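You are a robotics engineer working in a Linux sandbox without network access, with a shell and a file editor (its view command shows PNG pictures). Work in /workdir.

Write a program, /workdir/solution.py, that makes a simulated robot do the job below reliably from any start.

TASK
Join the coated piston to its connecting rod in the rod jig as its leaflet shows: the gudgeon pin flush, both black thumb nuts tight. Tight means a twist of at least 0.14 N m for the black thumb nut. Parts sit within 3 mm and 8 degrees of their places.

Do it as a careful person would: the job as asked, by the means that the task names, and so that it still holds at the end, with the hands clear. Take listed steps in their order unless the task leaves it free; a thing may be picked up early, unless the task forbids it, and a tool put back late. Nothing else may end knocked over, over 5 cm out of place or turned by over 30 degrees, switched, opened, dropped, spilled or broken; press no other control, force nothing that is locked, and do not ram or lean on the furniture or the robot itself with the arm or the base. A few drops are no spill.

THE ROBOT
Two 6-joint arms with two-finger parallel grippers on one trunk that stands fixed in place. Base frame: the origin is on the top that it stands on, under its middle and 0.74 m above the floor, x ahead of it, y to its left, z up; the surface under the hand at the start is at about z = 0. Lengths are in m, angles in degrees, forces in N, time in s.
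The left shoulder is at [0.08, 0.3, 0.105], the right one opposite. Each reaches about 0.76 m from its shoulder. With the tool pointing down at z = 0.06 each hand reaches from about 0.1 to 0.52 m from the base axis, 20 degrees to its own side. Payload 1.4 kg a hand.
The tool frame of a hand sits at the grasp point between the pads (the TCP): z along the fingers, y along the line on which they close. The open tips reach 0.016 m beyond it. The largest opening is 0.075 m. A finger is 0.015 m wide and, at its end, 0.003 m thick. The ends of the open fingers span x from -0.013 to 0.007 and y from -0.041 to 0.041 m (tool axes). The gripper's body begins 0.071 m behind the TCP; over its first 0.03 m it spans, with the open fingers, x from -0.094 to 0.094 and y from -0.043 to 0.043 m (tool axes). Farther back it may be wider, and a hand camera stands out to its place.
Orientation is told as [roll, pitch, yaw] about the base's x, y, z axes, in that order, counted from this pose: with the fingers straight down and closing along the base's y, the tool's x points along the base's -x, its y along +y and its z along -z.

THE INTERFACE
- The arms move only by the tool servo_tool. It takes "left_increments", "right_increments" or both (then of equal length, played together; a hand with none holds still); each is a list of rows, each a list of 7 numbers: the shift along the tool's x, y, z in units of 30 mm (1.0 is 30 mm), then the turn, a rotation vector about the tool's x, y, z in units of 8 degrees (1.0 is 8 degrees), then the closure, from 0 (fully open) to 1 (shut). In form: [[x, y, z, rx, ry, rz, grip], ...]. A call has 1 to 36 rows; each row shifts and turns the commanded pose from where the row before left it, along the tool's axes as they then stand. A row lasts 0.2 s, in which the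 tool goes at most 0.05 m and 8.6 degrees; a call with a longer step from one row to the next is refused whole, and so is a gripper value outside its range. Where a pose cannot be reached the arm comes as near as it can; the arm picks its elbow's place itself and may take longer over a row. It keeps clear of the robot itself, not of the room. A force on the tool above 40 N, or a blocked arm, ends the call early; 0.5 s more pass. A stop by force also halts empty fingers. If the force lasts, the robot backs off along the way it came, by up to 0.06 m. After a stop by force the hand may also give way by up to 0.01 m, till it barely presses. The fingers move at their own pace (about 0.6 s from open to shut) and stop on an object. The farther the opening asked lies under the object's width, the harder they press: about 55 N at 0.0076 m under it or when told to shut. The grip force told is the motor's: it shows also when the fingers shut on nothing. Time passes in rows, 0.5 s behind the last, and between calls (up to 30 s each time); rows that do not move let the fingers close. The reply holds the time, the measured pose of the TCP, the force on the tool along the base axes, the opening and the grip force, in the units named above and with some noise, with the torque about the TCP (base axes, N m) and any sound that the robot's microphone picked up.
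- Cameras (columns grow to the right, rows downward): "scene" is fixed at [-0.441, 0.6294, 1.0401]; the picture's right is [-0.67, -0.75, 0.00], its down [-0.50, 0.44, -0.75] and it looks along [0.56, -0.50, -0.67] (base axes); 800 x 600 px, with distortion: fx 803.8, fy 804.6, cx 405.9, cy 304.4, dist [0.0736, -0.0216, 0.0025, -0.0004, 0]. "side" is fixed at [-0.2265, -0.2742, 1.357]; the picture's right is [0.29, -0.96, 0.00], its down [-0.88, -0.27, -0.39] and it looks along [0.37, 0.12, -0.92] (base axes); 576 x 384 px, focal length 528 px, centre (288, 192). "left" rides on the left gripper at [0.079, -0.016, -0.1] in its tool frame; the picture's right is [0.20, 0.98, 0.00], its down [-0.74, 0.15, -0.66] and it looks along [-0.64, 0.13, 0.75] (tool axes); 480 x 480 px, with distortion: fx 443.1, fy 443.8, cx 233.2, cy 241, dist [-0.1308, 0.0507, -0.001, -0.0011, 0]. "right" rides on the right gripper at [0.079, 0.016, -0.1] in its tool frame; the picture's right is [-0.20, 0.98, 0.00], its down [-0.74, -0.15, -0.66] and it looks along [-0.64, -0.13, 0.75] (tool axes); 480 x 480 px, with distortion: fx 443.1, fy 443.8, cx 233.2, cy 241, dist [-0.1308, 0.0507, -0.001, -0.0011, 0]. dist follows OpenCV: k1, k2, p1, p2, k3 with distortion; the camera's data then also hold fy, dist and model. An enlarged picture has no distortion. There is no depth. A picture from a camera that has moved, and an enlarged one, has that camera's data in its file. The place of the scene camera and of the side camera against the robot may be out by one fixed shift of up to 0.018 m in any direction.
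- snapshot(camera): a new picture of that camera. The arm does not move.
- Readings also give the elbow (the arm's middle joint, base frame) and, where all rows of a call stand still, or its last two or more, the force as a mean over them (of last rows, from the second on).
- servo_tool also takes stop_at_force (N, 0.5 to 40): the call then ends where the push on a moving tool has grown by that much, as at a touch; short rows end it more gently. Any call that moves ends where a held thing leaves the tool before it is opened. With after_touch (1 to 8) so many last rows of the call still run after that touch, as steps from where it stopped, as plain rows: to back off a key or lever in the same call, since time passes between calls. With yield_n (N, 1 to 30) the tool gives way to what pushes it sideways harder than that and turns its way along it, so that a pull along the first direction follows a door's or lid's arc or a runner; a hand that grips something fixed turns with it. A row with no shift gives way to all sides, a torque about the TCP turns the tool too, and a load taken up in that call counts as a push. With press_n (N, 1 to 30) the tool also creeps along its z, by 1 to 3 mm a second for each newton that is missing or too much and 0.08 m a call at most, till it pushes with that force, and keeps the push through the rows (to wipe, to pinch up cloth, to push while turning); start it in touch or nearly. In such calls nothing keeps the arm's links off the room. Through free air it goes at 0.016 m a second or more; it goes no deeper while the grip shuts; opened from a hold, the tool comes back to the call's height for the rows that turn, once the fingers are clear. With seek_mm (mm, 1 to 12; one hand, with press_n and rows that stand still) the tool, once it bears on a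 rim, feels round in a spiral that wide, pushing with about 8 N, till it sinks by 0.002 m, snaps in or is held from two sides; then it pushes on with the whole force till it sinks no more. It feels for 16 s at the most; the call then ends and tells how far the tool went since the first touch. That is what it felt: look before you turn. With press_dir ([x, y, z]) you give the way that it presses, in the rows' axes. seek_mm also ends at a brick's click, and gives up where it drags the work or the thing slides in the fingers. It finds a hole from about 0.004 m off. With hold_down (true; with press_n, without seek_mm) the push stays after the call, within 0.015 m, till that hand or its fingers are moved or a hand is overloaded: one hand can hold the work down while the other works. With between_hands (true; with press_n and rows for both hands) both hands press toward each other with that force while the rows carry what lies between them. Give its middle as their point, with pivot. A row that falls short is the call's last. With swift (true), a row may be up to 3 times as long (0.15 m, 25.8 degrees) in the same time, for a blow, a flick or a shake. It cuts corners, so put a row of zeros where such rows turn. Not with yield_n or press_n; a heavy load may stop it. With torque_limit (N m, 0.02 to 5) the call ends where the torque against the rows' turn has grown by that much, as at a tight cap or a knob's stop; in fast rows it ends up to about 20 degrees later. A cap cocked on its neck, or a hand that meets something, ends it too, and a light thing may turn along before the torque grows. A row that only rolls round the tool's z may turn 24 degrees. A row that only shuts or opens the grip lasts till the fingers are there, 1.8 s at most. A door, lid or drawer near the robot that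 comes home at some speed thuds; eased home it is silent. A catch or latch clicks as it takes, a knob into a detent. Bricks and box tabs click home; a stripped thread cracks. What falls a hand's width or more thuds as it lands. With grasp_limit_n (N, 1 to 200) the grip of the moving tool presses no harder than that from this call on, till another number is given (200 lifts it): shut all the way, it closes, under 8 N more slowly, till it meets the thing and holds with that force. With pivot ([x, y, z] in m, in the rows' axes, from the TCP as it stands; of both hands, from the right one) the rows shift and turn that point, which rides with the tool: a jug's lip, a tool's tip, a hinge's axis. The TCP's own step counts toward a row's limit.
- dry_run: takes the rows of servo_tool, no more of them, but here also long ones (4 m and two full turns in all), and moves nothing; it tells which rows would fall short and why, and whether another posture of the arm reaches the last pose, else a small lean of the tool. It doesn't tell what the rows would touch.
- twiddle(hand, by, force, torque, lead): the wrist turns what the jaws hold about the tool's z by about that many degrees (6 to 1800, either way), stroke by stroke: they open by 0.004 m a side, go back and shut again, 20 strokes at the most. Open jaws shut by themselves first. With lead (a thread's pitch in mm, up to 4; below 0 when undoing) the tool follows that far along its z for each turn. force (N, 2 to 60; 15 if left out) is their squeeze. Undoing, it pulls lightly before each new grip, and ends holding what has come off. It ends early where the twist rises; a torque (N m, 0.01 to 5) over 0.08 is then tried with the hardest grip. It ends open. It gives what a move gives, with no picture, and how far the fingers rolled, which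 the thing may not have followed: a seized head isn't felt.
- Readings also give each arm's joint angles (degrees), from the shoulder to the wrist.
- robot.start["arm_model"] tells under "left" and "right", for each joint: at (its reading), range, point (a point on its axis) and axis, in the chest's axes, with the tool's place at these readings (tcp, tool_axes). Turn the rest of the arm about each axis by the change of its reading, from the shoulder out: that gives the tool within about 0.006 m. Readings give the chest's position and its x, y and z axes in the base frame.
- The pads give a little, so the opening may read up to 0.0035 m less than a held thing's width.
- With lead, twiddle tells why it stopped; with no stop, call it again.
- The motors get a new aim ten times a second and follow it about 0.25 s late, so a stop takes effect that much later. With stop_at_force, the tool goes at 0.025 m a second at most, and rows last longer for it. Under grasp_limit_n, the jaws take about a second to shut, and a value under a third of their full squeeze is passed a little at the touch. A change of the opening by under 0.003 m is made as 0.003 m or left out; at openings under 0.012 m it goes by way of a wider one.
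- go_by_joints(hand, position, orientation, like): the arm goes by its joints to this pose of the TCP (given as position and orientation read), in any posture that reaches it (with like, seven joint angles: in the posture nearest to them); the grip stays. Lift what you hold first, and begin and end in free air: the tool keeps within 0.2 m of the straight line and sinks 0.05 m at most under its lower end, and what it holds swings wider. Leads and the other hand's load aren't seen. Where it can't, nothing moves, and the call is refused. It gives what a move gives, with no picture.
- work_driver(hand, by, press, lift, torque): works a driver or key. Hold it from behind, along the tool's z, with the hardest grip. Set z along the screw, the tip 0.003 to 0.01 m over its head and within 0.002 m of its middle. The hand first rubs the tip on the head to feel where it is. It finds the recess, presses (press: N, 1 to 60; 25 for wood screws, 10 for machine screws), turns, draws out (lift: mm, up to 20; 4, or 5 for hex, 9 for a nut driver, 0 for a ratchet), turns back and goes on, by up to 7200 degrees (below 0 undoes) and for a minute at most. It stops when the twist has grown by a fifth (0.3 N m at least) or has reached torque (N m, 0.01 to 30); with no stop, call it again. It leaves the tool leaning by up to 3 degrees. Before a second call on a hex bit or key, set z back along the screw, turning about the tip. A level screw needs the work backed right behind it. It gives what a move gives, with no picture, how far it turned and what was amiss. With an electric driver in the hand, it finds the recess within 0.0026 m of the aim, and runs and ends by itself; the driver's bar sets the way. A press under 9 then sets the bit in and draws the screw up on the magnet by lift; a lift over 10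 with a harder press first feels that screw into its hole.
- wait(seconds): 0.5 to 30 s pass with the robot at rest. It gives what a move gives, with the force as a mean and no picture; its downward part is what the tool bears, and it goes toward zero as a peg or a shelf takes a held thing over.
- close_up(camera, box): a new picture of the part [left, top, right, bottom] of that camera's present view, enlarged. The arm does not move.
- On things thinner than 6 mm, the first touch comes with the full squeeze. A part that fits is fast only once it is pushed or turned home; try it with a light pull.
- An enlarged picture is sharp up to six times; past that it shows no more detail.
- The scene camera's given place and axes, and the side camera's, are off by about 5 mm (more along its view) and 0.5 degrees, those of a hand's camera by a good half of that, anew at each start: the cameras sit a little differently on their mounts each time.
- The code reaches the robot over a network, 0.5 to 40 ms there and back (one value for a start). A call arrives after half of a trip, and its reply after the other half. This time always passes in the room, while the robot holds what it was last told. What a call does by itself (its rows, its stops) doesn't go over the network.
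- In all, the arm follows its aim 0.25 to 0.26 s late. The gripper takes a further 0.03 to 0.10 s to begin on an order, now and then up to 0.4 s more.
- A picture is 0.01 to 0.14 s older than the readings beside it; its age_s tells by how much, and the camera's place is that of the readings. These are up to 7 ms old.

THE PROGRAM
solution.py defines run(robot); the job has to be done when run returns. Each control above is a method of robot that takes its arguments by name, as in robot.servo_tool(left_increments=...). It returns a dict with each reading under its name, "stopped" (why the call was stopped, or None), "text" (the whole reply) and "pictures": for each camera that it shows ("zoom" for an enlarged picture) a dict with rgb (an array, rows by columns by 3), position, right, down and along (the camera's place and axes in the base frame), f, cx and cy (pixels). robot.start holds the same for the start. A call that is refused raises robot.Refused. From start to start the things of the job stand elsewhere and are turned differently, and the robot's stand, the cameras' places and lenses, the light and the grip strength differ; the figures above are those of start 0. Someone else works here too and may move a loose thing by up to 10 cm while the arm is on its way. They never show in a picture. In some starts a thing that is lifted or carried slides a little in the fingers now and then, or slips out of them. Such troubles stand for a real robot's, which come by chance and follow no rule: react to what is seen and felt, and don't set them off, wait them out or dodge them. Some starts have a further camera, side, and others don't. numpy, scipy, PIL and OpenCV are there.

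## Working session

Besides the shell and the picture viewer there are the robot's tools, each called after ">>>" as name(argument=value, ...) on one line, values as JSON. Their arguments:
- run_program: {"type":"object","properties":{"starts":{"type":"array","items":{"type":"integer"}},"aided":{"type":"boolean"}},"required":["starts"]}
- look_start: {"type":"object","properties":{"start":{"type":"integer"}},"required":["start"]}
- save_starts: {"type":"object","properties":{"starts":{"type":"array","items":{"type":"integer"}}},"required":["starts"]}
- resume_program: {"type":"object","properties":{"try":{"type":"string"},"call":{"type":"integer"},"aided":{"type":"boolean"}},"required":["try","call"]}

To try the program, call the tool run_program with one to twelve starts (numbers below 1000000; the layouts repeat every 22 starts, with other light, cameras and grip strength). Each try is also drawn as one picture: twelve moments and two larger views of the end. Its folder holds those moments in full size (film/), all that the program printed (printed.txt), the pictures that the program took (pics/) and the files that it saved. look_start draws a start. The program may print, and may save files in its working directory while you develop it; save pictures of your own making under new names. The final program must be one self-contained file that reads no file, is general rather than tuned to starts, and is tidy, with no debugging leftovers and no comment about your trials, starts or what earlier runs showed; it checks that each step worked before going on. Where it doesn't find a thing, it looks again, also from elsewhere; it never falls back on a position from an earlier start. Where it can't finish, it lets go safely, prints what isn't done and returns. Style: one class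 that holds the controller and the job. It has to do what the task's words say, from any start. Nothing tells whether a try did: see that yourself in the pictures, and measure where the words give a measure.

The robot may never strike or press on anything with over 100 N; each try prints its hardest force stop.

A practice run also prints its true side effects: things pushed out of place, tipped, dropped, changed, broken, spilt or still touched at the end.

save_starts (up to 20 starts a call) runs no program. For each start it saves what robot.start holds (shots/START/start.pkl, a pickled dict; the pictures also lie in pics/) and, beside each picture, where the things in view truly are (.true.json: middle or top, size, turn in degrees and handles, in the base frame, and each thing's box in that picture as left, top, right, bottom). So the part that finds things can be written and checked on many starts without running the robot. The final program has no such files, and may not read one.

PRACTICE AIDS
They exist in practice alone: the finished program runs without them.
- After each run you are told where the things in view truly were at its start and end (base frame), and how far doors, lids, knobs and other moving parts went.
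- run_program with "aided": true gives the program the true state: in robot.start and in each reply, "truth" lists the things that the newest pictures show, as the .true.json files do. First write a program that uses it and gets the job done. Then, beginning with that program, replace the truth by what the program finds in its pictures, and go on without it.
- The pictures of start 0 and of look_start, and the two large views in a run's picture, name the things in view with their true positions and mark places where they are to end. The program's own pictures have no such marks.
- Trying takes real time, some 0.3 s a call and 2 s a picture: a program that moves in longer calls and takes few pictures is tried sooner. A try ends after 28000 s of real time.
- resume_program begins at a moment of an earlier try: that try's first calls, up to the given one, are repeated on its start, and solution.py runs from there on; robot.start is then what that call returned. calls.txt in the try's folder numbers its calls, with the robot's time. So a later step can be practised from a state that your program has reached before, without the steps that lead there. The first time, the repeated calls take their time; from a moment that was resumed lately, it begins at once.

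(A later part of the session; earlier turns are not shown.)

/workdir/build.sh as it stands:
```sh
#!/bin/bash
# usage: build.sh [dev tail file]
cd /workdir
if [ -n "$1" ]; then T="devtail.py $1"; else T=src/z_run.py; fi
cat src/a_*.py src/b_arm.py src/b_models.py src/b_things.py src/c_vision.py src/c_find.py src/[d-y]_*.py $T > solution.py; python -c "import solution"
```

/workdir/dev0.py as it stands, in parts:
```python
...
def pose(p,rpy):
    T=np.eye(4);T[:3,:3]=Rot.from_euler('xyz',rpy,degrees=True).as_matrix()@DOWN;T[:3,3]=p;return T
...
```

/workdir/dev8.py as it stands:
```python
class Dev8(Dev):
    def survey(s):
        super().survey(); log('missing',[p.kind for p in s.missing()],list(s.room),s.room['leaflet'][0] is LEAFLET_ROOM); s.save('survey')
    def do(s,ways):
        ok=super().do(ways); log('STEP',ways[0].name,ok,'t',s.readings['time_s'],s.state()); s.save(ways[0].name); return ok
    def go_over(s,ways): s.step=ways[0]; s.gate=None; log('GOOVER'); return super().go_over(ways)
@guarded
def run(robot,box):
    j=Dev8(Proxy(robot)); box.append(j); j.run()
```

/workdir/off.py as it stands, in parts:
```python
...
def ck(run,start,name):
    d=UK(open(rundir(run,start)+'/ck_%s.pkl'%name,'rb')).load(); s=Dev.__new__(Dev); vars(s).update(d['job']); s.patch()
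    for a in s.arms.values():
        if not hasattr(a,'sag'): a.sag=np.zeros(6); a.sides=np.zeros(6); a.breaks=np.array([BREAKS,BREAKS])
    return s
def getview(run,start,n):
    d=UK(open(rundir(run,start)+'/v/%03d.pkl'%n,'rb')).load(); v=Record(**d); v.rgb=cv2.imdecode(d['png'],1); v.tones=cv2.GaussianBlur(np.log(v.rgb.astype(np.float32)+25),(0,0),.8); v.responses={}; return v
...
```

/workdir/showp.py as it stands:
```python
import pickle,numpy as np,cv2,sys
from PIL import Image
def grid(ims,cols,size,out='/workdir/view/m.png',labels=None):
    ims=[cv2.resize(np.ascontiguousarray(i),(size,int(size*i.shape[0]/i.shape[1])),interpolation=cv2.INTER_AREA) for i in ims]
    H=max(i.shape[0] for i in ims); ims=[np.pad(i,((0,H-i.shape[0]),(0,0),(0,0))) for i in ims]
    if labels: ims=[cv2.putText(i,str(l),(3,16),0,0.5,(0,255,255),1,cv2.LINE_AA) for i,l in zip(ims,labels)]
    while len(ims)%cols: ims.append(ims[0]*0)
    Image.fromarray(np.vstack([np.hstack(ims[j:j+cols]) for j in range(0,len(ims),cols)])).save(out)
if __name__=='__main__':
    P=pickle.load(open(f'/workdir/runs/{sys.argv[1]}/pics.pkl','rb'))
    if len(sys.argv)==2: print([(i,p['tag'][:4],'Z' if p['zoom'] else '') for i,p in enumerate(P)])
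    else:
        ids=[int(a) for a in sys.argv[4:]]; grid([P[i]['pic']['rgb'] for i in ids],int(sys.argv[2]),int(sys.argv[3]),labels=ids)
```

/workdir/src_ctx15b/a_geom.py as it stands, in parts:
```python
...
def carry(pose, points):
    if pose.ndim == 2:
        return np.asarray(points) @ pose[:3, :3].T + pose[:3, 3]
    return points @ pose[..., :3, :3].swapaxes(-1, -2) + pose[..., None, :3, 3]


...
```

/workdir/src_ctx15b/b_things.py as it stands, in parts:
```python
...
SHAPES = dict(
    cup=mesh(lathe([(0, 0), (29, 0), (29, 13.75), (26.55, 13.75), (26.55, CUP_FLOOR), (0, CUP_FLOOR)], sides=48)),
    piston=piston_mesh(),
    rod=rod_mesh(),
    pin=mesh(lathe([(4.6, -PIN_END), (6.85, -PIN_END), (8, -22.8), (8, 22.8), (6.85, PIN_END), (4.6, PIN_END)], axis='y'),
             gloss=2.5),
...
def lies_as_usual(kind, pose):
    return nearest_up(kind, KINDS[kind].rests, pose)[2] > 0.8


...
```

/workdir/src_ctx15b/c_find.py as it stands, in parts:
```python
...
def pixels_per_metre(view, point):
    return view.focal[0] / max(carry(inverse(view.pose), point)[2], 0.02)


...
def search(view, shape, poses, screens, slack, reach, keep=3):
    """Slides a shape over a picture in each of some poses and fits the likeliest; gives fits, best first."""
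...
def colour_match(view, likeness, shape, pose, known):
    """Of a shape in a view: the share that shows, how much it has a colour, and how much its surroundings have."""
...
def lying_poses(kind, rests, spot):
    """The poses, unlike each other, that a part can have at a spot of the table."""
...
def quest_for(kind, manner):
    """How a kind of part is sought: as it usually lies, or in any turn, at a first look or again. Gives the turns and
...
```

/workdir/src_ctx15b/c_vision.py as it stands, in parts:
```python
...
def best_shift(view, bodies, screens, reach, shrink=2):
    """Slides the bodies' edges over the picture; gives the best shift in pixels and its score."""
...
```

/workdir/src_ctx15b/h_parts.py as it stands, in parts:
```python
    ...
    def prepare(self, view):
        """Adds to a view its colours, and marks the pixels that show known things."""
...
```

```bash
cd /workdir && ls runs/043_start1045 | head -30; cat devtail.py | head -120; grep -n "nut" runs/043_start1045/log.txt | tail -60 | cut -c1-220
```

```text
calls.txt
ck_cap.pkl
ck_cup.pkl
ck_gudgeon_pin.pkl
ck_journal.pkl
ck_lower_shell.pkl
ck_near_nut.pkl
ck_piston.pkl
ck_rod.pkl
ck_survey.pkl
ck_upper_shell.pkl
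film
film.png
log.txt
pics
printed.txt
pulses.pkl
solution.py
v
import pickle,time,os,sys,traceback,io,glob,json
np.set_printoptions(precision=2,suppress=True,linewidth=180)
ALLMESH=[MAST,PALM,FINGERS[-1],FINGERS[1],*LINKS,*CAMERA_BODY.values(),JIG,*SHAPES.values(),POSTS,BASE_PLATE,LEAFLET,TRAY,FURNITURE,LEAFLET_ZONE,WORK_AREA,LEAFLET_ROOM]
MESHID={id(m):i for i,m in enumerate(ALLMESH)}
class PK(pickle.Pickler):
    def persistent_id(s,o): return MESHID.get(id(o))
class UK(pickle.Unpickler):
    def persistent_load(s,i): return ALLMESH[i]
class Proxy:
    def __init__(s,r,n=0): s.r=r; s.n=n; s.start=r.start; s.Refused=r.Refused; s.log=[]
    def __getattr__(s,k):
        f=getattr(s.r,k)
        def g(*a,**kw):
            s.n+=1; return f(*a,**kw)
        return g
LOG=None
def log(*a):
    global LOG
    if LOG is None: LOG=open('log.txt','w',buffering=1)
    print(*a,file=LOG)
def fmt(t): return '['+' '.join('%5.2f'%x for x in t[:3]*1e3)+' |'+' '.join('%5.2f'%x for x in t[3:]/DEG)+']'
class Dev(PistonJob):
    npic=0; step=None; gate=None; pulses=[]; keep=True
    def picture(s,camera,around=None,size=None):
        s.flush(); v=super().picture(camera,around,size); Dev.npic+=1; v.n=Dev.npic; s.last=v; v.drawn=[]; return v
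    def flush(s):
        v=getattr(s,'last',None)
        if v is None or not Dev.keep: return
        d=dict(png=cv2.imencode('.jpg',v.rgb,[1,97])[1],**{k:getattr(v,k) for k in('focal','centre','size','pose','camera','screens','drawn','n')},things=s.things() if s.jig.pose is not None else [])
        os.makedirs('v',exist_ok=True); PK(open('v/%03d.pkl'%v.n,'wb')).dump(d); s.last=None
    def sight(s,view,thing,*a):
        before=inverse(view.pose)@thing.pose; LAST.clear(); r=super().sight(view,thing,*a)
        if r is not None:
            f=max(LAST,key=lambda f:f.score); view.drawn.append((thing.kind,r,f.score,thing.shape,inverse(view.pose)@thing.pose if r else inverse(view.pose)@f.move@thing.pose))
            s.marks=getattr(s,'marks','')+' %s%s %.0f/%d %.1f'%('' if r else '!',thing.kind[:3]+'*'*(len(LAST)>1),f.score*100,f.count,np.linalg.norm(f.twist*FINE_WEIGHTS)*1e3)
        return r
    def look_at(s,camera,part,others=()):
        s.marks=''; r=super().look_at(camera,part,others); t=''
        if s.step is not None and np.linalg.norm(part.pose[:3,3]-s.seat(s.step)[:3,3])<.12 and (part.pose[2,3]>.011):
            g=s.gate or s.step.gates[-1]; S=s.seat(s.step,0,g.mate); R=S[:3,:3]@s.step.place[:3,:3].T
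            t=-gap_at(carry(part.pose,g.point),part.pose,S); t=fmt(np.r_[R.T@(carry(part.pose,g.point)-carry(S,g.point)),R.T@t[3:]])
        log('  #%d %s'%(Dev.npic,camera[0]),t,s.marks); return r
    def take_bearings(s,hand):
        m=getattr(s,'marks',''); s.marks=''; r=super().take_bearings(hand); log('  bearings #%d'%Dev.npic,hand[0],r,s.marks,'AFTER'+m if '!' in m else ''); s.marks=''; return r
    def settle(s,hand,goal,point,tol,*o,**k):
        n=s.robot.n; a=gap_at(point,s.tool(hand),goal); r=super().settle(hand,goal,point,tol,*o,**k)
        log('  settle',r,s.robot.n-n,'%.1f ->'%(np.linalg.norm(a*FINE_WEIGHTS)*1e3),fmt(gap_at(point,s.tool(hand),goal)),'F',s.readings[hand+'_force']); return r
    def play(s,hand,aims,**o):
        arm=s.arms[hand]; b=arm.read; c=arm.command; br=arm.breaks.copy(); r=super().play(hand,aims,**o)
        if not r and 'torque_limit' not in o: log('  STOPPED',hand,s.readings['stopped'],[k for k in s.readings if 'reach' in k])
        Dev.pulses.append((hand,b,c,np.array(aims[-4:]),len(aims),arm.read,br,s.readings[hand+'_joint angles'],arm.load and arm.load.kind,s.readings[hand+'_force'],s.readings[hand+'_moment'])); return r
    def set_grip(s,hand,o,**k):
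        super().set_grip(hand,o,**k); log('  grip',hand,'%.1f -> %.1f'%(o*1e3,s.arms[hand].opening*1e3),s.readings[hand+'_grasp_force'])
    def pick(s,p):
        s.step=getattr(p.stops[1],'step',None); s.gate=s.step and s.step.gates[0]
        log('PICK',p.part.kind,s.step.name if s.step else 'RELAY',p.hand,'%.1f'%p.rating,'at',p.part.pose[:3,3]*1e3,'tilts',[int(angle_between((st.pose@g)[:3,2],-EZ)) for st,g in zip(p.stops,p.tools)],'tcp',p.tools[1][:3,3]*1e3,'z',p.tools[1][:3,2],'x',p.tools[1][:3,0],'way',s.step and s.step.way,'cpu %.0f'%time.process_time()); return super().pick(p)
    def post_watcher(s,hand,tools,part,pose,gate):
        s.gate=gate; r=super().post_watcher(hand,tools,part,pose,gate); o=OTHER[hand]
        e=s.jig.pose[:3,:3].T@((s.tool(o)@s.arms[o].mount)[:3,3]-carry(pose,gate.point))
        log(' watcher',r,'az %.0f el %.0f d %.0f'%(np.degrees(np.arctan2(e[1],e[0])),np.degrees(np.arctan2(e[2],np.hypot(*e[:2]))),np.linalg.norm(e)*1e3)); return r
    def thread(s,hand,step,gate,free): log(' thread',gate.mate,gate.contact*1e3); r=super().thread(hand,step,gate,free); log(' through'); return r
    def shift(s,hand,goal,length=4*MM,free=True,push=0):
        r=super().shift(hand,goal,length,free,push)
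        if np.any(push): log('  SHOVE',push/DEG,'left',fmt(gap_at(goal[:3,3],s.tool(hand),goal)),'F',s.readings[hand+'_force'])
        return r
    def push(s,hand,part,step,stance):
        log(' PUSH',hand,'gap %.1f'%(s.gap(part,step,PUSH_GATE)*1e3),'z',(s.seat(step)@stance)[:3,2]); s.stance=(hand,step,stance); return super().push(hand,part,step,stance)
    def tap(s,*a): log(' TAP'); super().tap(*a); s.stance=None; log(' pushed')
    def gauge(s,hand,part,step):
        s.marks=''; r=super().gauge(hand,part,step); e=carry(inverse(s.seat(step)),s.last.pose[:3,3]); st=getattr(s,'stance',None)
        log('  gauge #%d'%Dev.npic,hand[0],r,'ang %.0f'%angle_between(np.abs(e),EY),'y %.2f'%(s.gap(part,step,PUSH_GATE)*step.way[1]*1e3),'level %.2f'%(s.level(*st)*1e3) if st else '',s.marks); return r
    def state(s):
        t=''
        for n,p in s.placed.items():
            if n!='jig': L=inverse(s.jig.pose)@p.pose; t+='\n     %-12s'%n+fmt(np.r_[L[:3,3]-p.place[:3,3],rotation_vector(L@inverse(p.place))])
        return t
    def move_aside(s,parts,plan):
        log('ASIDE of',[p.kind for p in parts]); r=super().move_aside(parts,plan); log('aside',r); return r
    def open_up(s,part,holds,stops):
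        t=time.process_time(); r=super().open_up(part,holds,stops); log(' open_up',part.kind,r and '%s %.1f'%(r.hand,r.rating),'room %.1f'%(stops[0].room*1e3),'%.0fs'%(time.process_time()-t)); return r
    def regroup(s,ways): 
        log('REGROUP',ways[0].name)
        try: super().regroup(ways)
        except Exception: log('TROUBLE in regroup',traceback.format_exc()[-400:]); raise
        log('regrouped; missing',[p.kind for p in s.missing()])
    def attempt(s,ways):
        try: super().attempt(ways)
        except Trouble as e: log('TROUBLE',e); raise
        except Exception: log('TROUBLE',traceback.format_exc()); raise
    def plan_stroke(s,part,step):
        h,t=super().plan_stroke(part,step); s.step=step; s.gate=step.gates[0]; log('STROKE PLAN',h,len(t)*6,'tilt %.0f'%angle_between(t[0,:3,2],-EZ),'q',backward(s.arms[h].base,s.seat(step)@t[[0,len(t)//2,-1]]).ravel()/DEG); return h,t
    def turn_nut(s,hand,tools):
        r=super().turn_nut(hand,tools); log('TURN',r); return r
    def glide(s,hand,path,free=True,push=0,**o):
        r=super().glide(hand,path,free,push,**o)
        if o: R=s.readings; log('  stroke',r,R['stopped'],'q',R[hand+'_joint angles'],'lag',(path[-1]-s.joints(hand))/DEG,'F',R[hand+'_force'],'M',R[hand+'_moment'],'w',R[hand+'_grip_width'],[l for l in R['text'].split('\n') if 'sound' in l.lower() or 'heard' in l.lower()])
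        return r
    def identify(s,camera,part,*a):
        FITS.clear(); r=super().identify(camera,part,*a); b=FITS[0]
        log('  ident',part.kind,r,a[0].score,'#%d'%Dev.npic,'score %.2f shown %.2f colour %.2f around %.2f'%(b.score,b.shown,b.colour,b.around),b.pose[:3,3]*1e3); return r
    def save(s,name):
        s.flush(); d={k:v for k,v in vars(s).items() if k not in('robot','readings','last','mishaps')}
        PK(open('ck_%s.pkl'%name.replace(' ','_'),'wb')).dump(dict(job=d,n=s.robot.n,npic=Dev.npic)); log('CHECKPOINT',name,'call',s.robot.n,'t',s.readings['time_s'],'cpu %.0f'%time.process_time())
    @classmethod
    def load(c,robot,path):
        d=UK(open(path,'rb')).load(); s=c.__new__(c); vars(s).update(d['job']); s.robot=Proxy(robot,d['n']); Dev.npic=d['npic']
        for a in s.arms.values():
            if not hasattr(a,'sag'): a.sag=np.zeros(6); a.sides=np.zeros(6); a.breaks=np.array([BREAKS,BREAKS])
        s.patch(); s.note(robot.start); return s
    def patch(s):
        s.step=s.gate=None
        for a in s.arms.values(): a.failures=[]
        if not hasattr(s.jig,'biases'):
            for t in [s.jig,*s.parts]: t.place=None; t.biases={h: Record(slot=s.allot([1]*6),value=np.zeros(6),sight=EZ,count=1) for h in HANDS}
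            for n,p in s.placed.items():
                if n!='jig': p.place=[x[0].place for x in STEPS if x[0].name==n][0]; s.jostle(p,0)
        for n,p in s.placed.items(): p.place=np.eye(4) if n=='jig' else [x[0].place for x in STEPS if x[0].name==n][0]
LAST=[]; _locate=locate
def locate(*a):
    r=_locate(*a); LAST.append(r); return r
689:  #427 l [ 0.03  0.00 -0.03 |-0.00  0.02 -0.01]  jig 69/300 0.8 pis 52/167 1.6 rod 51/128 2.2 spo 80/114 0.4 she 74/108 1.5 cap 68/195 0.3 !nut* 31/154 21.5
690:  #428 r [ 0.00  0.00 -0.02 | 0.01  0.04  0.02]  jig 59/359 1.5 cup 63/60 3.5 pis 53/217 3.9 rod 53/157 1.1 spo 74/163 0.8 she 76/173 0.3 cap 64/321 0.7 !nut* 34/85 20.6
691:regrouped; missing ['nut']
692:TROUBLE a nut was not found
693:REGROUP near nut
694:  bearings #429 r True  jig 56/332 1.2 AFTER jig 59/359 1.5 cup 63/60 3.5 pis 53/217 3.9 rod 53/157 1.1 spo 74/163 0.8 she 76/173 0.3 cap 64/321 0.7 !nut* 34/85 20.6
698:  #431 l [-1.29 -1.17 23.14 |-0.17  0.04  0.29]  jig 65/90 3.0 rod 55/137 2.8 spo 80/98 1.0 she 72/81 2.8 cap 64/238 1.2 !nut* 27/208 38.8
699:  #432 r [-1.35 -1.17 23.15 |-0.18  0.01  0.31]  jig 60/231 0.7 cup 60/35 1.8 pis 64/90 2.5 rod 55/118 0.9 spo 76/108 0.8 she 76/137 1.2 cap 67/304 0.8 !nut* 29/158 41.3
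700:  bearings #458 r True  jig 62/472 3.7 AFTER jig 60/231 0.7 cup 60/35 1.8 pis 64/90 2.5 rod 55/118 0.9 spo 76/108 0.8 she 76/137 1.2 cap 67/304 0.8 !nut* 29/158 41.3 jig 70/416 1.3 jig 63/458 4.4 jig 64/460 2.3 jig 7
704:  #460 l [-0.01  0.01  0.01 |-0.01  0.02 -0.01]  jig 65/250 0.8 pis 57/184 2.4 rod 57/118 1.0 spo 81/157 0.8 she 71/112 2.4 cap 74/211 0.7 !nut* 28/139 21.2
705:  #461 r [ 0.01  0.01  0.03 |-0.00  0.02  0.00]  jig 64/230 0.4 pis 63/255 3.6 rod 55/167 0.5 spo 74/119 0.7 she 73/180 2.6 cap 59/281 0.2 !nut* 28/230 15.0
706:regrouped; missing ['nut']
707:TROUBLE a nut was not found
708:REGROUP near nut
709:  bearings #462 r True  jig 56/219 3.0 AFTER jig 64/230 0.4 pis 63/255 3.6 rod 55/167 0.5 spo 74/119 0.7 she 73/180 2.6 cap 59/281 0.2 !nut* 28/230 15.0
713:  #464 l [-1.34 -1.14 23.19 |-0.20  0.02  0.32]  jig 70/310 0.8 pis 73/90 1.4 rod 50/201 1.6 spo 72/97 0.8 she 72/127 1.7 cap 69/335 0.5 !nut* 21/240 14.0
714:  #465 r [-1.34 -1.15 23.18 |-0.19  0.02  0.32]  jig 60/149 1.4 rod 52/102 0.3 spo 83/114 0.1 she 73/146 0.6 cap 63/248 0.9 !nut* 28/239 26.3
715:  bearings #492 r True  jig 60/471 3.0 AFTER jig 60/149 1.4 rod 52/102 0.3 spo 83/114 0.1 she 73/146 0.6 cap 63/248 0.9 !nut* 28/239 26.3 jig 63/375 1.8 jig 64/423 3.4 jig 63/670 0.7 jig 68/349 3.0 jig 64/551 4.3 jig
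719:  #494 l [ 0.02  0.01 -0.03 | 0.00  0.01 -0.01]  jig 68/247 1.1 pis 58/154 4.4 rod 56/119 0.4 spo 80/130 0.4 she 68/50 0.3 cap 70/186 0.6 !nut* 22/206 22.1
720:  #495 r [-0.01  0.01 -0.01 | 0.02  0.01  0.01]  jig 51/206 1.0 pis 59/242 1.5 rod 57/200 1.2 spo 74/168 0.8 she 73/176 1.0 cap 64/276 2.1 !nut* 22/264 11.2
721:regrouped; missing ['nut']
722:TROUBLE a nut was not found
723:REGROUP near nut
724:  bearings #496 r True  jig 65/398 3.6 AFTER jig 51/206 1.0 pis 59/242 1.5 rod 57/200 1.2 spo 74/168 0.8 she 73/176 1.0 cap 64/276 2.1 !nut* 22/264 11.2
728:  #498 l [-1.34 -1.17 23.17 |-0.17  0.04  0.34]  jig 67/90 1.5 rod 51/73 6.7 spo 59/51 0.3 she 62/63 0.5 cap 65/151 1.2 !nut* 18/268 18.0
729:  #499 r [-1.33 -1.17 23.17 |-0.17  0.04  0.33]  jig 64/155 1.0 rod 54/63 2.2 spo 75/48 0.7 she 71/72 2.2 cap 60/216 0.4 !nut* 25/247 26.3
730:  bearings #522 r True  jig 64/479 2.5 AFTER jig 64/155 1.0 rod 54/63 2.2 spo 75/48 0.7 she 71/72 2.2 cap 60/216 0.4 !nut* 25/247 26.3 jig 67/406 1.1 jig 64/435 2.5 jig 60/581 5.4 jig 69/317 2.2 jig 74/392 1.8 jig 65
734:  #524 l [ 0.01  0.03 -0.02 |-0.03  0.01 -0.03]  jig 68/247 0.4 pis 61/111 1.4 rod 50/137 1.3 spo 79/147 0.5 she 64/54 2.4 cap 66/206 0.4 !nut* 21/224 12.5
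735:  #525 r [-0.00  0.02  0.01 |-0.02 -0.02 -0.00]  jig 66/326 0.9 pis 65/185 1.2 rod 53/204 0.7 spo 79/156 1.3 she 68/180 1.0 cap 63/329 0.8 !nut* 25/253 13.8
736:regrouped; missing ['nut']
737:TROUBLE a nut was not found
738:REGROUP near nut
739:  bearings #526 r True  jig 60/421 2.0 AFTER jig 66/326 0.9 pis 65/185 1.2 rod 53/204 0.7 spo 79/156 1.3 she 68/180 1.0 cap 63/329 0.8 !nut* 25/253 13.8
743:  #528 l [-1.35 -1.14 23.18 |-0.19  0.02  0.34]  jig 71/391 0.5 pis 67/155 3.1 rod 55/214 1.4 spo 68/140 1.1 she 75/139 0.6 cap 61/282 1.8 !nut* 21/226 19.4
744:  #529 r [-1.36 -1.13 23.18 |-0.20  0.01  0.34]  jig 66/112 1.8 rod 55/123 1.9 spo 77/178 1.7 she 73/176 1.3 cap 61/313 0.7 !nut* 20/263 25.8
745:  bearings #557 r True  jig 65/450 1.0 AFTER jig 66/112 1.8 rod 55/123 1.9 spo 77/178 1.7 she 73/176 1.3 cap 61/313 0.7 !nut* 20/263 25.8 jig 64/397 2.2 jig 61/542 3.8 jig 64/414 1.3 jig 68/321 1.1 jig 73/410 1.5 jig
749:  #559 l [ 0.01  0.00 -0.01 |-0.00  0.01 -0.01]  jig 68/239 0.8 pis 68/51 2.4 rod 59/110 0.4 spo 82/141 0.7 she 76/102 0.9 cap 73/199 1.2 !nut* 22/213 22.6
750:  #560 r [ 0.01  0.01 -0.00 | 0.01  0.01 -0.01]  jig 66/582 1.0 pis 68/264 0.7 rod 54/162 0.5 spo 79/151 0.9 she 76/164 1.1 cap 63/346 0.6 !nut* 23/255 6.7
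751:regrouped; missing ['nut']
752:TROUBLE a nut was not found
753:REGROUP near nut
754:  bearings #561 r True  jig 60/243 1.5 AFTER jig 66/582 1.0 pis 68/264 0.7 rod 54/162 0.5 spo 79/151 0.9 she 76/164 1.1 cap 63/346 0.6 !nut* 23/255 6.7
758:  #563 l [-1.34 -1.12 23.18 |-0.20  0.03  0.32]  jig 67/261 1.6 pis 78/51 0.7 rod 54/209 1.6 spo 70/115 0.4 she 74/130 0.5 cap 72/273 2.0 !nut* 27/256 27.2
759:  #564 r [-1.33 -1.13 23.17 |-0.20  0.03  0.32]  jig 68/227 0.4 rod 66/98 1.0 spo 79/88 0.9 she 77/114 2.7 cap 65/235 1.0 !nut* 16/257 25.4
760:  bearings #588 r True  jig 64/460 1.3 AFTER jig 68/227 0.4 rod 66/98 1.0 spo 79/88 0.9 she 77/114 2.7 cap 65/235 1.0 !nut* 16/257 25.4 jig 68/381 0.5 jig 65/504 3.1 jig 62/434 2.4 jig 66/486 1.6 jig 71/464 0.9 jig 6
764:  #590 l [ 0.01  0.00 -0.01 | 0.00  0.00 -0.00]  jig 68/238 0.4 pis 59/126 0.8 rod 51/154 1.1 spo 79/141 0.1 she 70/122 0.6 cap 67/174 0.3 !nut* 21/211 13.6
765:  #591 r [ 0.00  0.01 -0.00 | 0.01  0.00  0.01]  jig 66/600 0.5 pis 66/229 2.3 rod 57/223 1.2 spo 77/150 1.3 she 75/164 1.7 cap 62/365 2.0 !nut* 27/227 17.0
766:regrouped; missing ['nut']
767:TROUBLE a nut was not found
768:REGROUP near nut
769:  bearings #592 r True  jig 65/446 0.7 AFTER jig 66/600 0.5 pis 66/229 2.3 rod 57/223 1.2 spo 77/150 1.3 she 75/164 1.7 cap 62/365 2.0 !nut* 27/227 17.0
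773:  #594 l [-1.31 -1.13 23.17 |-0.18  0.04  0.33]  jig 68/192 0.3 pis 62/56 1.0 rod 55/71 0.5 spo 83/77 0.6 she 75/102 1.2 cap 70/224 1.8 !nut* 22/269 22.9
774:  #595 r [-1.33 -1.13 23.18 |-0.18  0.03  0.33]  jig 64/396 1.7 pis 68/100 1.1 rod 59/201 1.8 spo 78/117 1.9 she 74/148 1.3 cap 63/380 2.1 !nut* 25/232 24.8
775:  bearings #617 r True  jig 61/324 2.4 AFTER jig 64/396 1.7 pis 68/100 1.1 rod 59/201 1.8 spo 78/117 1.9 she 74/148 1.3 cap 63/380 2.1 !nut* 25/232 24.8 jig 70/384 1.0 jig 68/415 2.5 jig 64/302 2.4 jig 76/398 1.9 jig
779:  #619 l [ 0.00 -0.00  0.00 | 0.00  0.00 -0.00]  jig 76/158 1.9 rod 55/83 1.8 spo 80/125 0.4 she 71/80 1.4 cap 69/200 0.8 !nut* 33/52 24.0
780:  #620 r [ 0.01 -0.01 -0.01 | 0.00  0.00  0.00]  jig 68/326 0.8 cup 63/53 4.3 pis 58/213 0.4 rod 62/82 0.6 spo 76/146 0.7 she 76/150 1.2 cap 66/246 0.4 !nut* 25/176 19.4
781:regrouped; missing ['nut']
782:TROUBLE a nut was not found
783:STEP near nut False t 3326.5 
792:CHECKPOINT near nut call 1819 t 3326.5 cpu 574
```

```bash
cd /workdir && sed -n 625,690p runs/043_start1045/log.txt | cut -c1-200; cat src/c_vision.py | sed -n 1,210p
```

```text
  #376 l [ 0.16 -0.14  0.41 |-0.34 -0.64 -0.50]  jig 63/335 0.3 pis 65/220 0.6 rod 54/242 0.3 pin 65/39 3.9 spo 80/113 0.2 she 72/94 1.1 cap 67/227 1.0
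  #377 r [ 0.23 -0.24  0.26 |-0.40 -0.62 -0.54]  jig 63/82 1.0 spo 83/90 0.6 she 67/92 0.8 cap 69/134 1.6
  #378 l [ 0.22 -0.29  0.26 |-0.38 -0.40 -0.60]  jig 63/329 0.1 pis 62/219 0.1 rod 54/272 0.3 pin 50/14 0.7 she 57/14 0.3 spo 81/112 0.1 she 71/86 0.1 cap 69/221 1.1
  #379 r [ 0.28 -0.33  0.22 |-0.38 -0.44 -0.56]  jig 68/75 0.6 spo 81/83 0.2 she 66/80 0.2 cap 70/137 0.3
STEP cap True t 1336.1 
     cup         [ 0.12  0.00  0.02 |-0.01  0.00  0.02]
     piston      [ 0.77 -0.32  0.02 | 0.00  0.07 -0.05]
     rod         [ 0.79 -0.09  0.21 | 0.02 -1.30 -0.22]
     gudgeon pin [ 0.30 -0.44  0.04 |-0.05 -0.01 -1.82]
     lower shell [-0.63 -0.53 -0.14 |-0.36 -2.51  0.60]
     journal     [-0.66 -0.77 -0.32 |-0.35 -0.28 -0.31]
     upper shell [-1.00 -0.44 -0.58 | 0.44 -1.27 -0.61]
     cap         [-0.74 -0.77 -0.35 |-0.36 -1.74 -0.79]
CHECKPOINT cap call 983 t 1336.1 cpu 311
 open_up nut right 11.1 room 2.0 0s
PICK nut near nut right 17.3 at [ 437.11 -156.81    0.03] tilts [19, 20] tcp [-1.86 -6.93 22.03] z [ 0.09  0.33 -0.94] x [-0.24 -0.91 -0.34] way [0. 0. 1.] cpu 312
  grip right 30.0 -> 30.3 0.0
  #380 r   nut 72/242 3.6
  settle True 1 2.7 -> [ 0.51 -0.36 -0.81 |-0.02 -0.38  0.18] F [1.0, 0.3, -0.3]
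  #381 r   nut 73/232 0.4
  settle True 1 3.0 -> [ 0.52 -0.03  0.55 | 0.28 -0.43  0.04] F [-0.5, -0.6, 0.2]
  #382 r   nut 75/228 0.7
  settle True 0 0.5 -> [ 0.26  0.15  0.29 | 0.25 -0.38  0.24] F [-0.5, -0.6, 0.2]
  settle True 0 0.5 -> [ 0.26  0.15  0.29 | 0.25 -0.38  0.24] F [-0.5, -0.6, 0.2]
  grip right 0.0 -> 19.0 19.2
  #383 r   nut 80/186 1.5
  STOPPED right stopped in row 6 (right hand): the held thing left the tool; the commanded pose is now the measured one []
TROUBLE the nut is not in the hand
REGROUP near nut
  grip right 26.0 -> 25.8 0.0
  bearings #384 r True  jig 65/478 2.3 
 watcher True az -139 el 55 d 213
  bearings #385 l True  jig 63/344 1.6 
 watcher True az 45 el 56 d 226
  #386 l [-1.35  0.12 26.64 | 0.51 -0.36 -0.11]  jig 66/98 1.2 rod 57/61 4.2 spo 62/48 0.7 she 65/54 0.9 cap 67/122 2.0 !nut* 23/195 27.8
  #387 r [-1.56  0.26 26.87 | 0.51 -0.37 -0.01]  jig 57/329 0.8 pis 50/33 1.5 rod 56/186 0.5 spo 78/153 0.3 she 72/160 0.6 cap 66/310 1.1 !nut* 20/249 21.3
  ident nut True 0.5 #389 score 0.61 shown 1.00 colour 0.79 around 0.00 [421.15 -65.76 -10.48]
regrouped; missing []
 open_up nut right 11.0 room 2.0 0s
PICK nut near nut right 17.8 at [417.63 -65.47   0.05] tilts [14, 15] tcp [-4.56 -4.56 22.62] z [ 0.18  0.18 -0.97] x [-0.68 -0.68 -0.26] way [0. 0. 1.] cpu 324
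  grip right 30.0 -> 29.9 0.0
  #390 r   nut 60/240 9.3
  settle True 1 3.0 -> [ 0.37  0.41  1.40 | 0.55 -0.02  0.27] F [-0.4, -1.0, 0.3]
  #391 r   nut 57/227 4.4
  settle True 3 4.0 -> [ 0.53  0.36  0.63 | 0.06 -0.13  0.18] F [3.3, 1.1, 1.1]
  #392 r   nut 59/226 3.1
  settle True 0 0.6 -> [ 0.46  0.33  0.18 |-0.01 -0.10  0.28] F [3.3, 1.1, 1.1]
  settle True 0 0.6 -> [ 0.46  0.33  0.18 |-0.01 -0.10  0.28] F [3.3, 1.1, 1.1]
  grip right 0.0 -> 17.7 20.1
  #393 r   nut 55/177 3.3
  STOPPED right stopped in row 11 (right hand): the held thing left the tool; the commanded pose is now the measured one []
TROUBLE the nut is not in the hand
REGROUP near nut
  grip right 26.0 -> 25.8 0.0
  bearings #394 r True  jig 64/230 5.5 
 watcher True az -100 el 56 d 215
  bearings #395 l True  jig 67/515 1.0 
 watcher True az 141 el 56 d 201
  #396 l [-1.38 -1.17 23.15 |-0.18 -0.04  0.30]  jig 62/267 1.8 pis 69/63 1.3 rod 53/188 2.7 spo 77/109 0.6 she 74/128 0.5 cap 71/292 1.4 !nut* 19/257 14.4
  #397 r [-1.36 -1.17 23.15 |-0.17 -0.01  0.28]  jig 63/204 0.8 rod 50/74 1.3 spo 80/144 0.4 she 75/169 1.9 cap 66/230 1.0 !nut* 25/265 27.0
  bearings #425 r True  jig 54/425 2.4 AFTER jig 63/204 0.8 rod 50/74 1.3 spo 80/144 0.4 she 75/169 1.9 cap 66/230 1.0 !nut* 25/265 27.0 jig 67/390 1.2 jig 62/463 5.2 jig 66/563 4.8 jig 61/343 5.1 jig
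 watcher True az -102 el 56 d 226
  bearings #426 l True  jig 60/450 1.1 
 watcher True az 103 el 55 d 217
  #427 l [ 0.03  0.00 -0.03 |-0.00  0.02 -0.01]  jig 69/300 0.8 pis 52/167 1.6 rod 51/128 2.2 spo 80/114 0.4 she 74/108 1.5 cap 68/195 0.3 !nut* 31/154 21.5
  #428 r [ 0.00  0.00 -0.02 | 0.01  0.04  0.02]  jig 59/359 1.5 cup 63/60 3.5 pis 53/217 3.9 rod 53/157 1.1 spo 74/163 0.8 she 76/173 0.3 cap 64/321 0.7 !nut* 34/85 20.6


# ---------------------------------------------------------------- pictures

EDGE_CONTRAST = 0.025
EDGE_ERROR = 0.5 * MM
LEAST_SCORE = 0.45
NEAREST = 0.01


def make_view(picture):
    """A picture as a pinhole view: its colours, their log for edges, its lens and its camera's pose."""
    rgb = np.ascontiguousarray(picture['rgb'])
    focal = np.array([picture['f'], picture.get('fy', picture['f'])], float)
    centre = np.array([picture['cx'], picture['cy']], float) - 0.5
    if picture.get('dist') is not None:
        lens = np.array([[focal[0], 0, centre[0]], [0, focal[1], centre[1]], [0, 0, 1]])
        maps = cv2.initUndistortRectifyMap(lens, np.array(picture['dist'], float), None, lens, rgb.shape[1::-1],
                                           cv2.CV_32FC1)
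        rgb = cv2.remap(rgb, *maps, cv2.INTER_CUBIC, borderMode=cv2.BORDER_REPLICATE)
    axes = Rotation.from_matrix(np.array([picture['right'], picture['down'], picture['along']], float).T)
    tones = cv2.GaussianBlur(np.log(rgb.astype(np.float32) + 25), (0, 0), 0.8)
    return Record(rgb=rgb, tones=tones, focal=focal, centre=centre, size=np.array(rgb.shape[1::-1]),
                  pose=frame(picture['position'], axes.as_matrix()), screens=[], responses={})


def pixels(view, camera_points):
    return camera_points[..., :2] / np.maximum(camera_points[..., 2:], 1e-3) * view.focal + view.centre


def project(view, points):
    return pixels(view, carry(inverse(view.pose), points))


def ray_at_height(view, pixel, height):
    ray = view.pose[:3, :3] @ np.r_[(np.asarray(pixel) - view.centre) / view.focal, 1]
    return view.pose[:3, 3] + ray * (height - view.pose[2, 3]) / ray[2]


def front_triangles(view, bodies):
    """The triangles of (mesh, pose) bodies that face the camera, in its axes."""
    found = [np.zeros((0, 3, 3))]
    for shape, pose in bodies:
        local = inverse(view.pose) @ pose
        corners = carry(local, shape.points)[shape.faces]
        facing = np.sum(shape.normals @ local[:3, :3].T * corners[:, 0], axis=1) < 0
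        found.append(corners[facing & (corners[:, :, 2].max(1) > NEAREST)])
    return np.concatenate(found)


def hidden(view, camera_points, triangles, margin=0.5 * MM):
    """Tells for each point whether a triangle lies on its line of sight, more than a margin before it."""
    if not len(camera_points):
        return np.zeros(0, bool)
    spots, corners = pixels(view, camera_points), pixels(view, triangles)
    triangles = triangles[(corners.max(1) >= spots.min(0)).all(1) & (corners.min(1) <= spots.max(0)).all(1)]
    triangles = triangles[np.abs(np.linalg.det(triangles)) > 1e-14]
    shrunk = camera_points - margin * unit(camera_points)
    a, b, c = (np.linalg.inv(triangles).transpose(2, 0, 1).astype(np.float32) @ shrunk.T.astype(np.float32))
    return ((a >= 0) & (b >= 0) & (c >= 0) & (a + b + c > 1)).any(0)


def edge_samples(view, shape, pose, spacing, triangles):
    """Points on the visible creases and outlines of a mesh (its own axes), with the edges' directions."""
    local = inverse(view.pose) @ pose
    points = carry(local, shape.points)
    facing = np.sum(shape.normals @ local[:3, :3].T * points[shape.faces[:, 0]], axis=1) < 0
    one, other = facing[shape.sides].T
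    edges = shape.edges[((one != other) | (shape.crease & one)) & (points[shape.edges, 2].min(1) > 0.02)]
    ends = pixels(view, points[edges])
    reach = np.cumsum(np.r_[0, np.linalg.norm(ends[:, 1] - ends[:, 0], axis=1)])
    marks = np.arange(spacing / 2, reach[-1], spacing)
    index = np.searchsorted(reach, marks) - 1
    share = ((marks - reach[index]) / (reach[index + 1] - reach[index]))[:, None]
    edges = edges[index]
    samples = shape.points[edges[:, 0]] * (1 - share) + shape.points[edges[:, 1]] * share
    seen = carry(local, samples)
    spots = pixels(view, seen)
    keep = ((spots > 3) & (spots < view.size - 4)).all(1)
    keep[keep] = ~hidden(view, seen[keep], triangles)
    edges = edges[keep]
    return Record(points=samples[keep], along=unit(shape.points[edges[:, 1]] - shape.points[edges[:, 0]]),
                  edges=edges, share=share[keep])


def visible_edges(view, bodies, screens, spacing):
    """Edge points and directions of some bodies in the room's axes; screens only hide them."""
    triangles = front_triangles(view, list(bodies) + list(screens) + view.screens)
    points, along = [], []
    for shape, pose in bodies:
        samples = edge_samples(view, shape, pose, spacing, triangles)
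        points.append(carry(pose, samples.points))
        along.append(samples.along @ pose[:3, :3].T)
    return np.concatenate(points), np.concatenate(along)


def edge_pixels(view, points, along):
    spots = project(view, points)
    tangents = unit(project(view, points + 1e-4 * along) - spots)
    return spots, tangents[:, ::-1] * [1, -1]


def edge_strength(across, along):
    """From 0 to 1: how clearly the tones change across a line and not along it."""
    power = np.maximum(across - 2 * along, 0)
    return power / (power + EDGE_CONTRAST ** 2)


def nearby_edges(view, spots, normals, reach):
    """Scans across each model edge; gives the offsets of the picture's edges there and their strengths."""
    steps = np.arange(-reach - 2, reach + 3, dtype=float)
    tangents = normals[:, ::-1] * [-1, 1]
    lines = []
    for side in (-1.5, 0, 1.5):
        where = (spots + side * tangents)[:, None] + steps[:, None] * normals[:, None]
        lines.append(cv2.remap(view.tones, where.astype(np.float32), None, cv2.INTER_LINEAR,
                               borderMode=cv2.BORDER_REPLICATE))
    mean = sum(lines) / 3
    across = np.sum((mean[:, 2:] - mean[:, :-2]) ** 2, axis=2) / 4
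    along = np.sum((lines[2] - lines[0])[:, 1:-1] ** 2, axis=2) / 9
    slope = np.sqrt(across)
    before, here, after = slope[:, :-2], slope[:, 1:-1], slope[:, 2:]
    peak = (here >= before) & (here > after)
    offsets = steps[2:-2] + 0.5 * (after - before) / np.maximum(2 * here - before - after, 1e-6) * peak
    return offsets, edge_strength(across, along)[:, 1:-1] * peak * (here / (here + 3 * EDGE_CONTRAST) + 1) / 2


def match_edges(offsets, strengths, moved, width):
    """Picks for each model edge the best edge of the picture near where it now lies."""
    closeness = strengths / (1 + ((offsets - moved[:, None]) / width) ** 2) ** 2
    best = np.argmax(closeness, axis=1)
    rows = np.arange(len(best))
    return offsets[rows, best] - moved, closeness[rows, best]


def edge_jacobian(view, pivot, points, normals):
    """How far edge points move across their edges, in pixels, for a twist in the pivot's axes."""
    seen = carry(inverse(view.pose), points)
    scaled = normals * view.focal / seen[:, 2:]
    pull = np.c_[scaled, -np.sum(scaled * seen[:, :2], axis=1) / seen[:, 2]] @ view.pose[:3, :3].T @ pivot[:3, :3]
    return np.c_[pull, np.cross(carry(inverse(pivot), points), pull)]


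def fit(views, bodies, screens, pivot, slack, reaches=(12, 6, 3), start=np.eye(4), spacing=5):
    """Moves bodies as one till their edges lie on the pictures' edges.

    The slack tells how far they may be from where they are given, as a twist in the pivot's axes.
    The result holds the move, the share of the edges that were found and the twist's covariance."""
    twist = pose_twist(inverse(pivot) @ start @ pivot)
    prior = np.diag(1 / np.square(slack)) if np.ndim(slack) == 1 else np.linalg.inv(slack)
    information, found = prior, np.zeros(0)
    for reach in reaches:
        move = pivot @ twist_pose(twist) @ inverse(pivot)
        scans = []
        for view in views:
            points, along = visible_edges(view, [(shape, move @ pose) for shape, pose in bodies], screens, spacing)
            if len(points):
                spots, normals = edge_pixels(view, points, along)
                scans.append((*nearby_edges(view, spots, normals, reach),
                              edge_jacobian(view, move @ pivot, points, normals)))
        if not scans:
            break
        offsets, strengths, jacobian = (np.concatenate(each) for each in zip(*scans))
        step = np.zeros(6)
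        for width in np.geomspace(reach * 0.7, max(reach * 0.3, 1.2), 5):
            gaps, weights = match_edges(offsets, strengths, jacobian @ step, width)
            weighted = jacobian.T * weights / (0.7 * width) ** 2
            information = weighted @ jacobian + prior
            step += np.linalg.solve(information, weighted @ gaps - prior @ (twist + step))
        found = match_edges(offsets, strengths, jacobian @ step, 2.5)[1]
        twist = pose_twist(twist_pose(twist) @ twist_pose(step))
    return Record(move=pivot @ twist_pose(twist) @ inverse(pivot), twist=twist, count=len(found),
                  score=found.sum() / (len(found) + 5), covariance=np.linalg.inv(information))


def responses(view, shrink):
    """Edge strengths in eight directions, on a picture shrunk by a factor."""
    if shrink not in view.responses:
        tones = cv2.resize(view.tones, None, fx=1 / shrink, fy=1 / shrink, interpolation=cv2.INTER_AREA)
        dx, dy = (cv2.Sobel(tones, -1, *order, scale=1 / 8) for order in ((1, 0), (0, 1)))
        xx, xy, yy = (np.sum(each, axis=2) / shrink for each in (dx * dx, dx * dy, dy * dy))
        maps = []
        for angle in np.arange(8) * np.pi / 8:
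            across = xx * np.cos(angle) ** 2 + xy * np.sin(2 * angle) + yy * np.sin(angle) ** 2
            strength = edge_strength(across, xx + yy - across).astype(np.float32)
            maps.append(cv2.GaussianBlur(strength, (0, 0), 0.7))
        view.responses[shrink] = maps
    return view.responses[shrink]


def best_shift(view, bodies, screens, reach, shrink=2):
    """Slides the bodies' edges over the picture; gives the best shift in pixels and its score."""
    points, along = visible_edges(view, bodies, screens, 3 * shrink)
    if len(points) < 8:
        return np.zeros(2), 0.0
    spots, normals = edge_pixels(view, points, along)
    reach = int(reach / shrink) + 1
    maps = [np.pad(each, reach + 1) for each in responses(view, shrink)]
    directions = np.round(np.arctan2(normals[:, 1], normals[:, 0]) * 8 / np.pi).astype(int) % 8
    total = np.zeros((2 * reach + 1, 2 * reach + 1), np.float32)
    for (u, v), direction in zip(np.round((spots + 0.5) / shrink + 0.5).astype(int), directions):
        total += maps[direction][v:v + 2 * reach + 1, u:u + 2 * reach + 1]
    v, u = np.unravel_index(np.argmax(total), total.shape)
    return (np.array([u, v]) - reach) * shrink, total[v, u] / (len(points) + 5)


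def sideways(view, point, shift):
    """The move square to the line of sight that shifts a point by so many pixels."""
    depth = carry(inverse(view.pose), point)[2]
    return frame(view.pose[:3, :2] @ (shift / view.focal * depth))
```

```bash
cd /workdir && ./build.sh dev8.py && python off.py -p 43 3 420 1045:388,389,390,391,392,393
```

```text
(no output)
```

View /workdir/view/m.png

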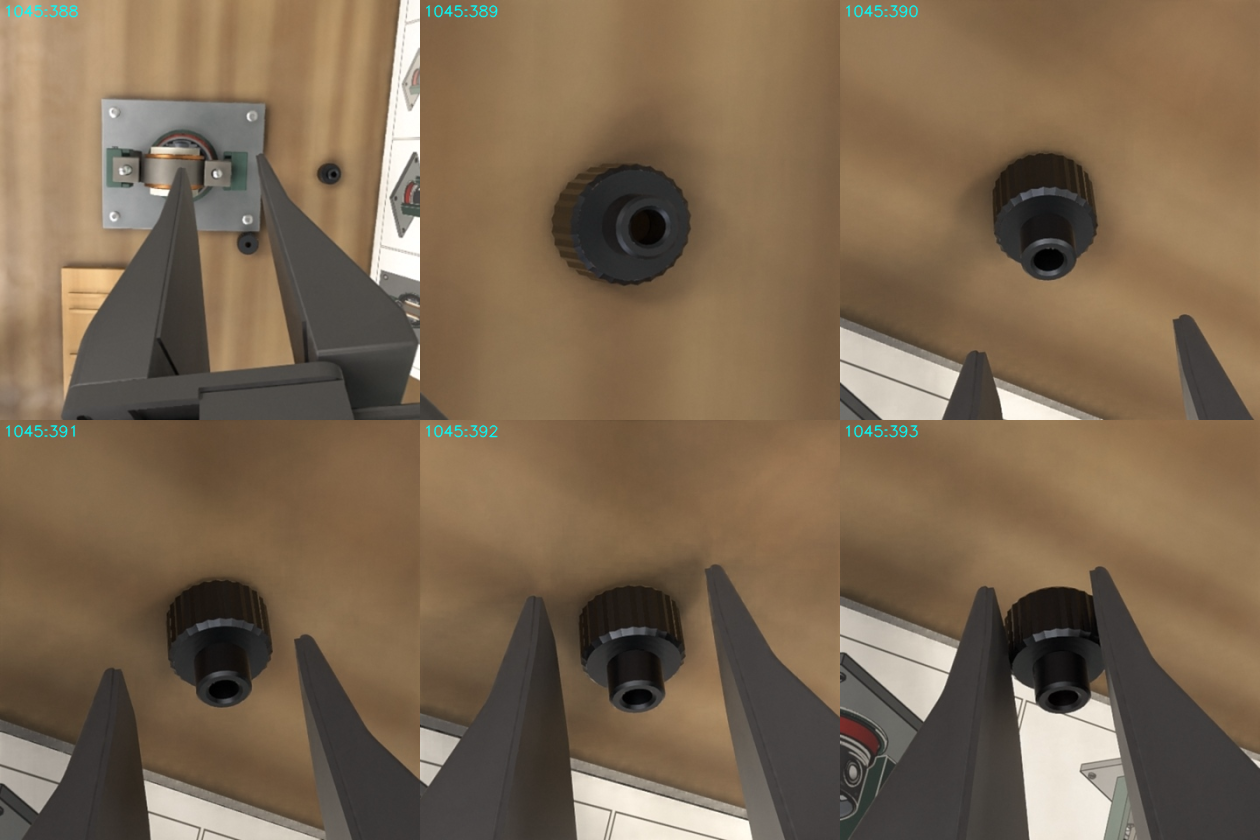

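```bash
cd /workdir && cat > t132.py <<'E'
from off import *
j=ck(43,1045,'cap')
v=getview(43,1045,389)
j.prepare(v)
middle=np.array([.4176,-.0655,.01])
q=quest_for('nut','thorough')
sh=SHAPES['nut']
poses=lying_poses('nut',q.rests,middle); print(len(poses))
for usual in (True,False):
    ps=[p for p in poses if lies_as_usual('nut',p)==usual]
    for keep in (4,30):
      for r in search(v,sh,ps,[],q.slack,.012,keep)[:4]:
        s,c,a=colour_match(v,v.colours['black'],sh,r.pose,v.known)
        print(usual,keep,'score %.2f count %d shown %.2f col %.2f ar %.2f'%(r.score,r.count,s,c,a),'up',r.pose[:3,2],'low %.1f'%(carry(r.pose,sh.points)[:,2].min()*1e3))
for p in poses:
    m=carry(p,sh.middle); sc=pixels_per_metre(v,m); k=int(np.clip(sh.radius*sc/30+.7,1,4))
    print(p[:3,2],best_shift(v,[(sh,p)],[],min(.012*sc,160),k))
E
python t132.py
```

```text
26
True 4 score 0.60 count 241 shown 1.00 col 0.79 ar 0.00 up [ 0.01 -0.    1.  ] low -10.5
True 30 score 0.60 count 241 shown 1.00 col 0.79 ar 0.00 up [ 0.01 -0.    1.  ] low -10.5
False 4 score 0.60 count 232 shown 1.00 col 0.79 ar 0.00 up [ 0.01 -0.   -1.  ] low -3.1
False 4 score 0.23 count 193 shown 1.00 col 0.73 ar 0.11 up [-0.06  1.   -0.  ] low -2.3
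False 4 score 0.19 count 223 shown 1.00 col 0.76 ar 0.02 up [ 0.67 -0.74 -0.06] low -7.9
False 4 score 0.18 count 223 shown 1.00 col 0.73 ar 0.02 up [ 0.95 -0.31  0.08] low 3.9
False 30 score 0.60 count 232 shown 1.00 col 0.79 ar 0.00 up [ 0.01 -0.   -1.  ] low -3.1
False 30 score 0.24 count 210 shown 1.00 col 0.72 ar 0.09 up [ 0.31 -0.95  0.09] low 3.8
False 30 score 0.23 count 193 shown 1.00 col 0.73 ar 0.11 up [-0.06  1.   -0.  ] low -2.3
False 30 score 0.22 count 151 shown 1.00 col 0.76 ar 0.09 up [-0.24  0.97 -0.05] low -6.5
[0. 0. 1.] (array([3, 0]), np.float32(0.7324228))
[ 0.  0. -1.] (array([18,  3]), np.float32(0.7535382))
[ 0. -1.  0.] (array([3, 0]), np.float32(0.2962329))
[ 0.26 -0.97  0.  ] (array([ 3, -3]), np.float32(0.39769885))
[ 0.5  -0.87  0.  ] (array([ 9, -9]), np.float32(0.38385263))
[ 0.71 -0.71  0.  ] (array([  9, -12]), np.float32(0.41629168))
[ 0.87 -0.5   0.  ] (array([ 0, -3]), np.float32(0.40981534))
[ 0.97 -0.26  0.  ] (array([-3,  0]), np.float32(0.41280624))
[ 1. -0.  0.] (array([-3,  3]), np.float32(0.40352213))
[0.97 0.26 0.  ] (array([0, 3]), np.float32(0.3816495))
[0.87 0.5  0.  ] (array([0, 6]), np.float32(0.39200893))
[0.71 0.71 0.  ] (array([6, 6]), np.float32(0.35615727))
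[0.5  0.87 0.  ] (array([0, 3]), np.float32(0.38451126))
[0.26 0.97 0.  ] (array([12,  9]), np.float32(0.3610196))
[0. 1. 0.] (array([6, 3]), np.float32(0.41951567))
[-0.26  0.97  0.  ] (array([15, -3]), np.float32(0.3535457))
[-0.5   0.87  0.  ] (array([12,  0]), np.float32(0.3551136))
[-0.71  0.71  0.  ] (array([42, 30]), np.float32(0.32359043))
[-0.87  0.5   0.  ] (array([45, 24]), np.float32(0.35057157))
[-0.97  0.26  0.  ] (array([51, 18]), np.float32(0.3439427))
[-1.  0.  0.] (array([51,  3]), np.float32(0.32214805))
[-0.97 -0.26  0.  ] (array([9, 6]), np.float32(0.3056035))
[-0.87 -0.5   0.  ] (array([ 51, -21]), np.float32(0.300304))
[-0.71 -0.71  0.  ] (array([24, 18]), np.float32(0.33017182))
[-0.5  -0.87  0.  ] (array([24,  9]), np.float32(0.37445927))
[-0.26 -0.97  0.  ] (array([15,  3]), np.float32(0.38617525))
```

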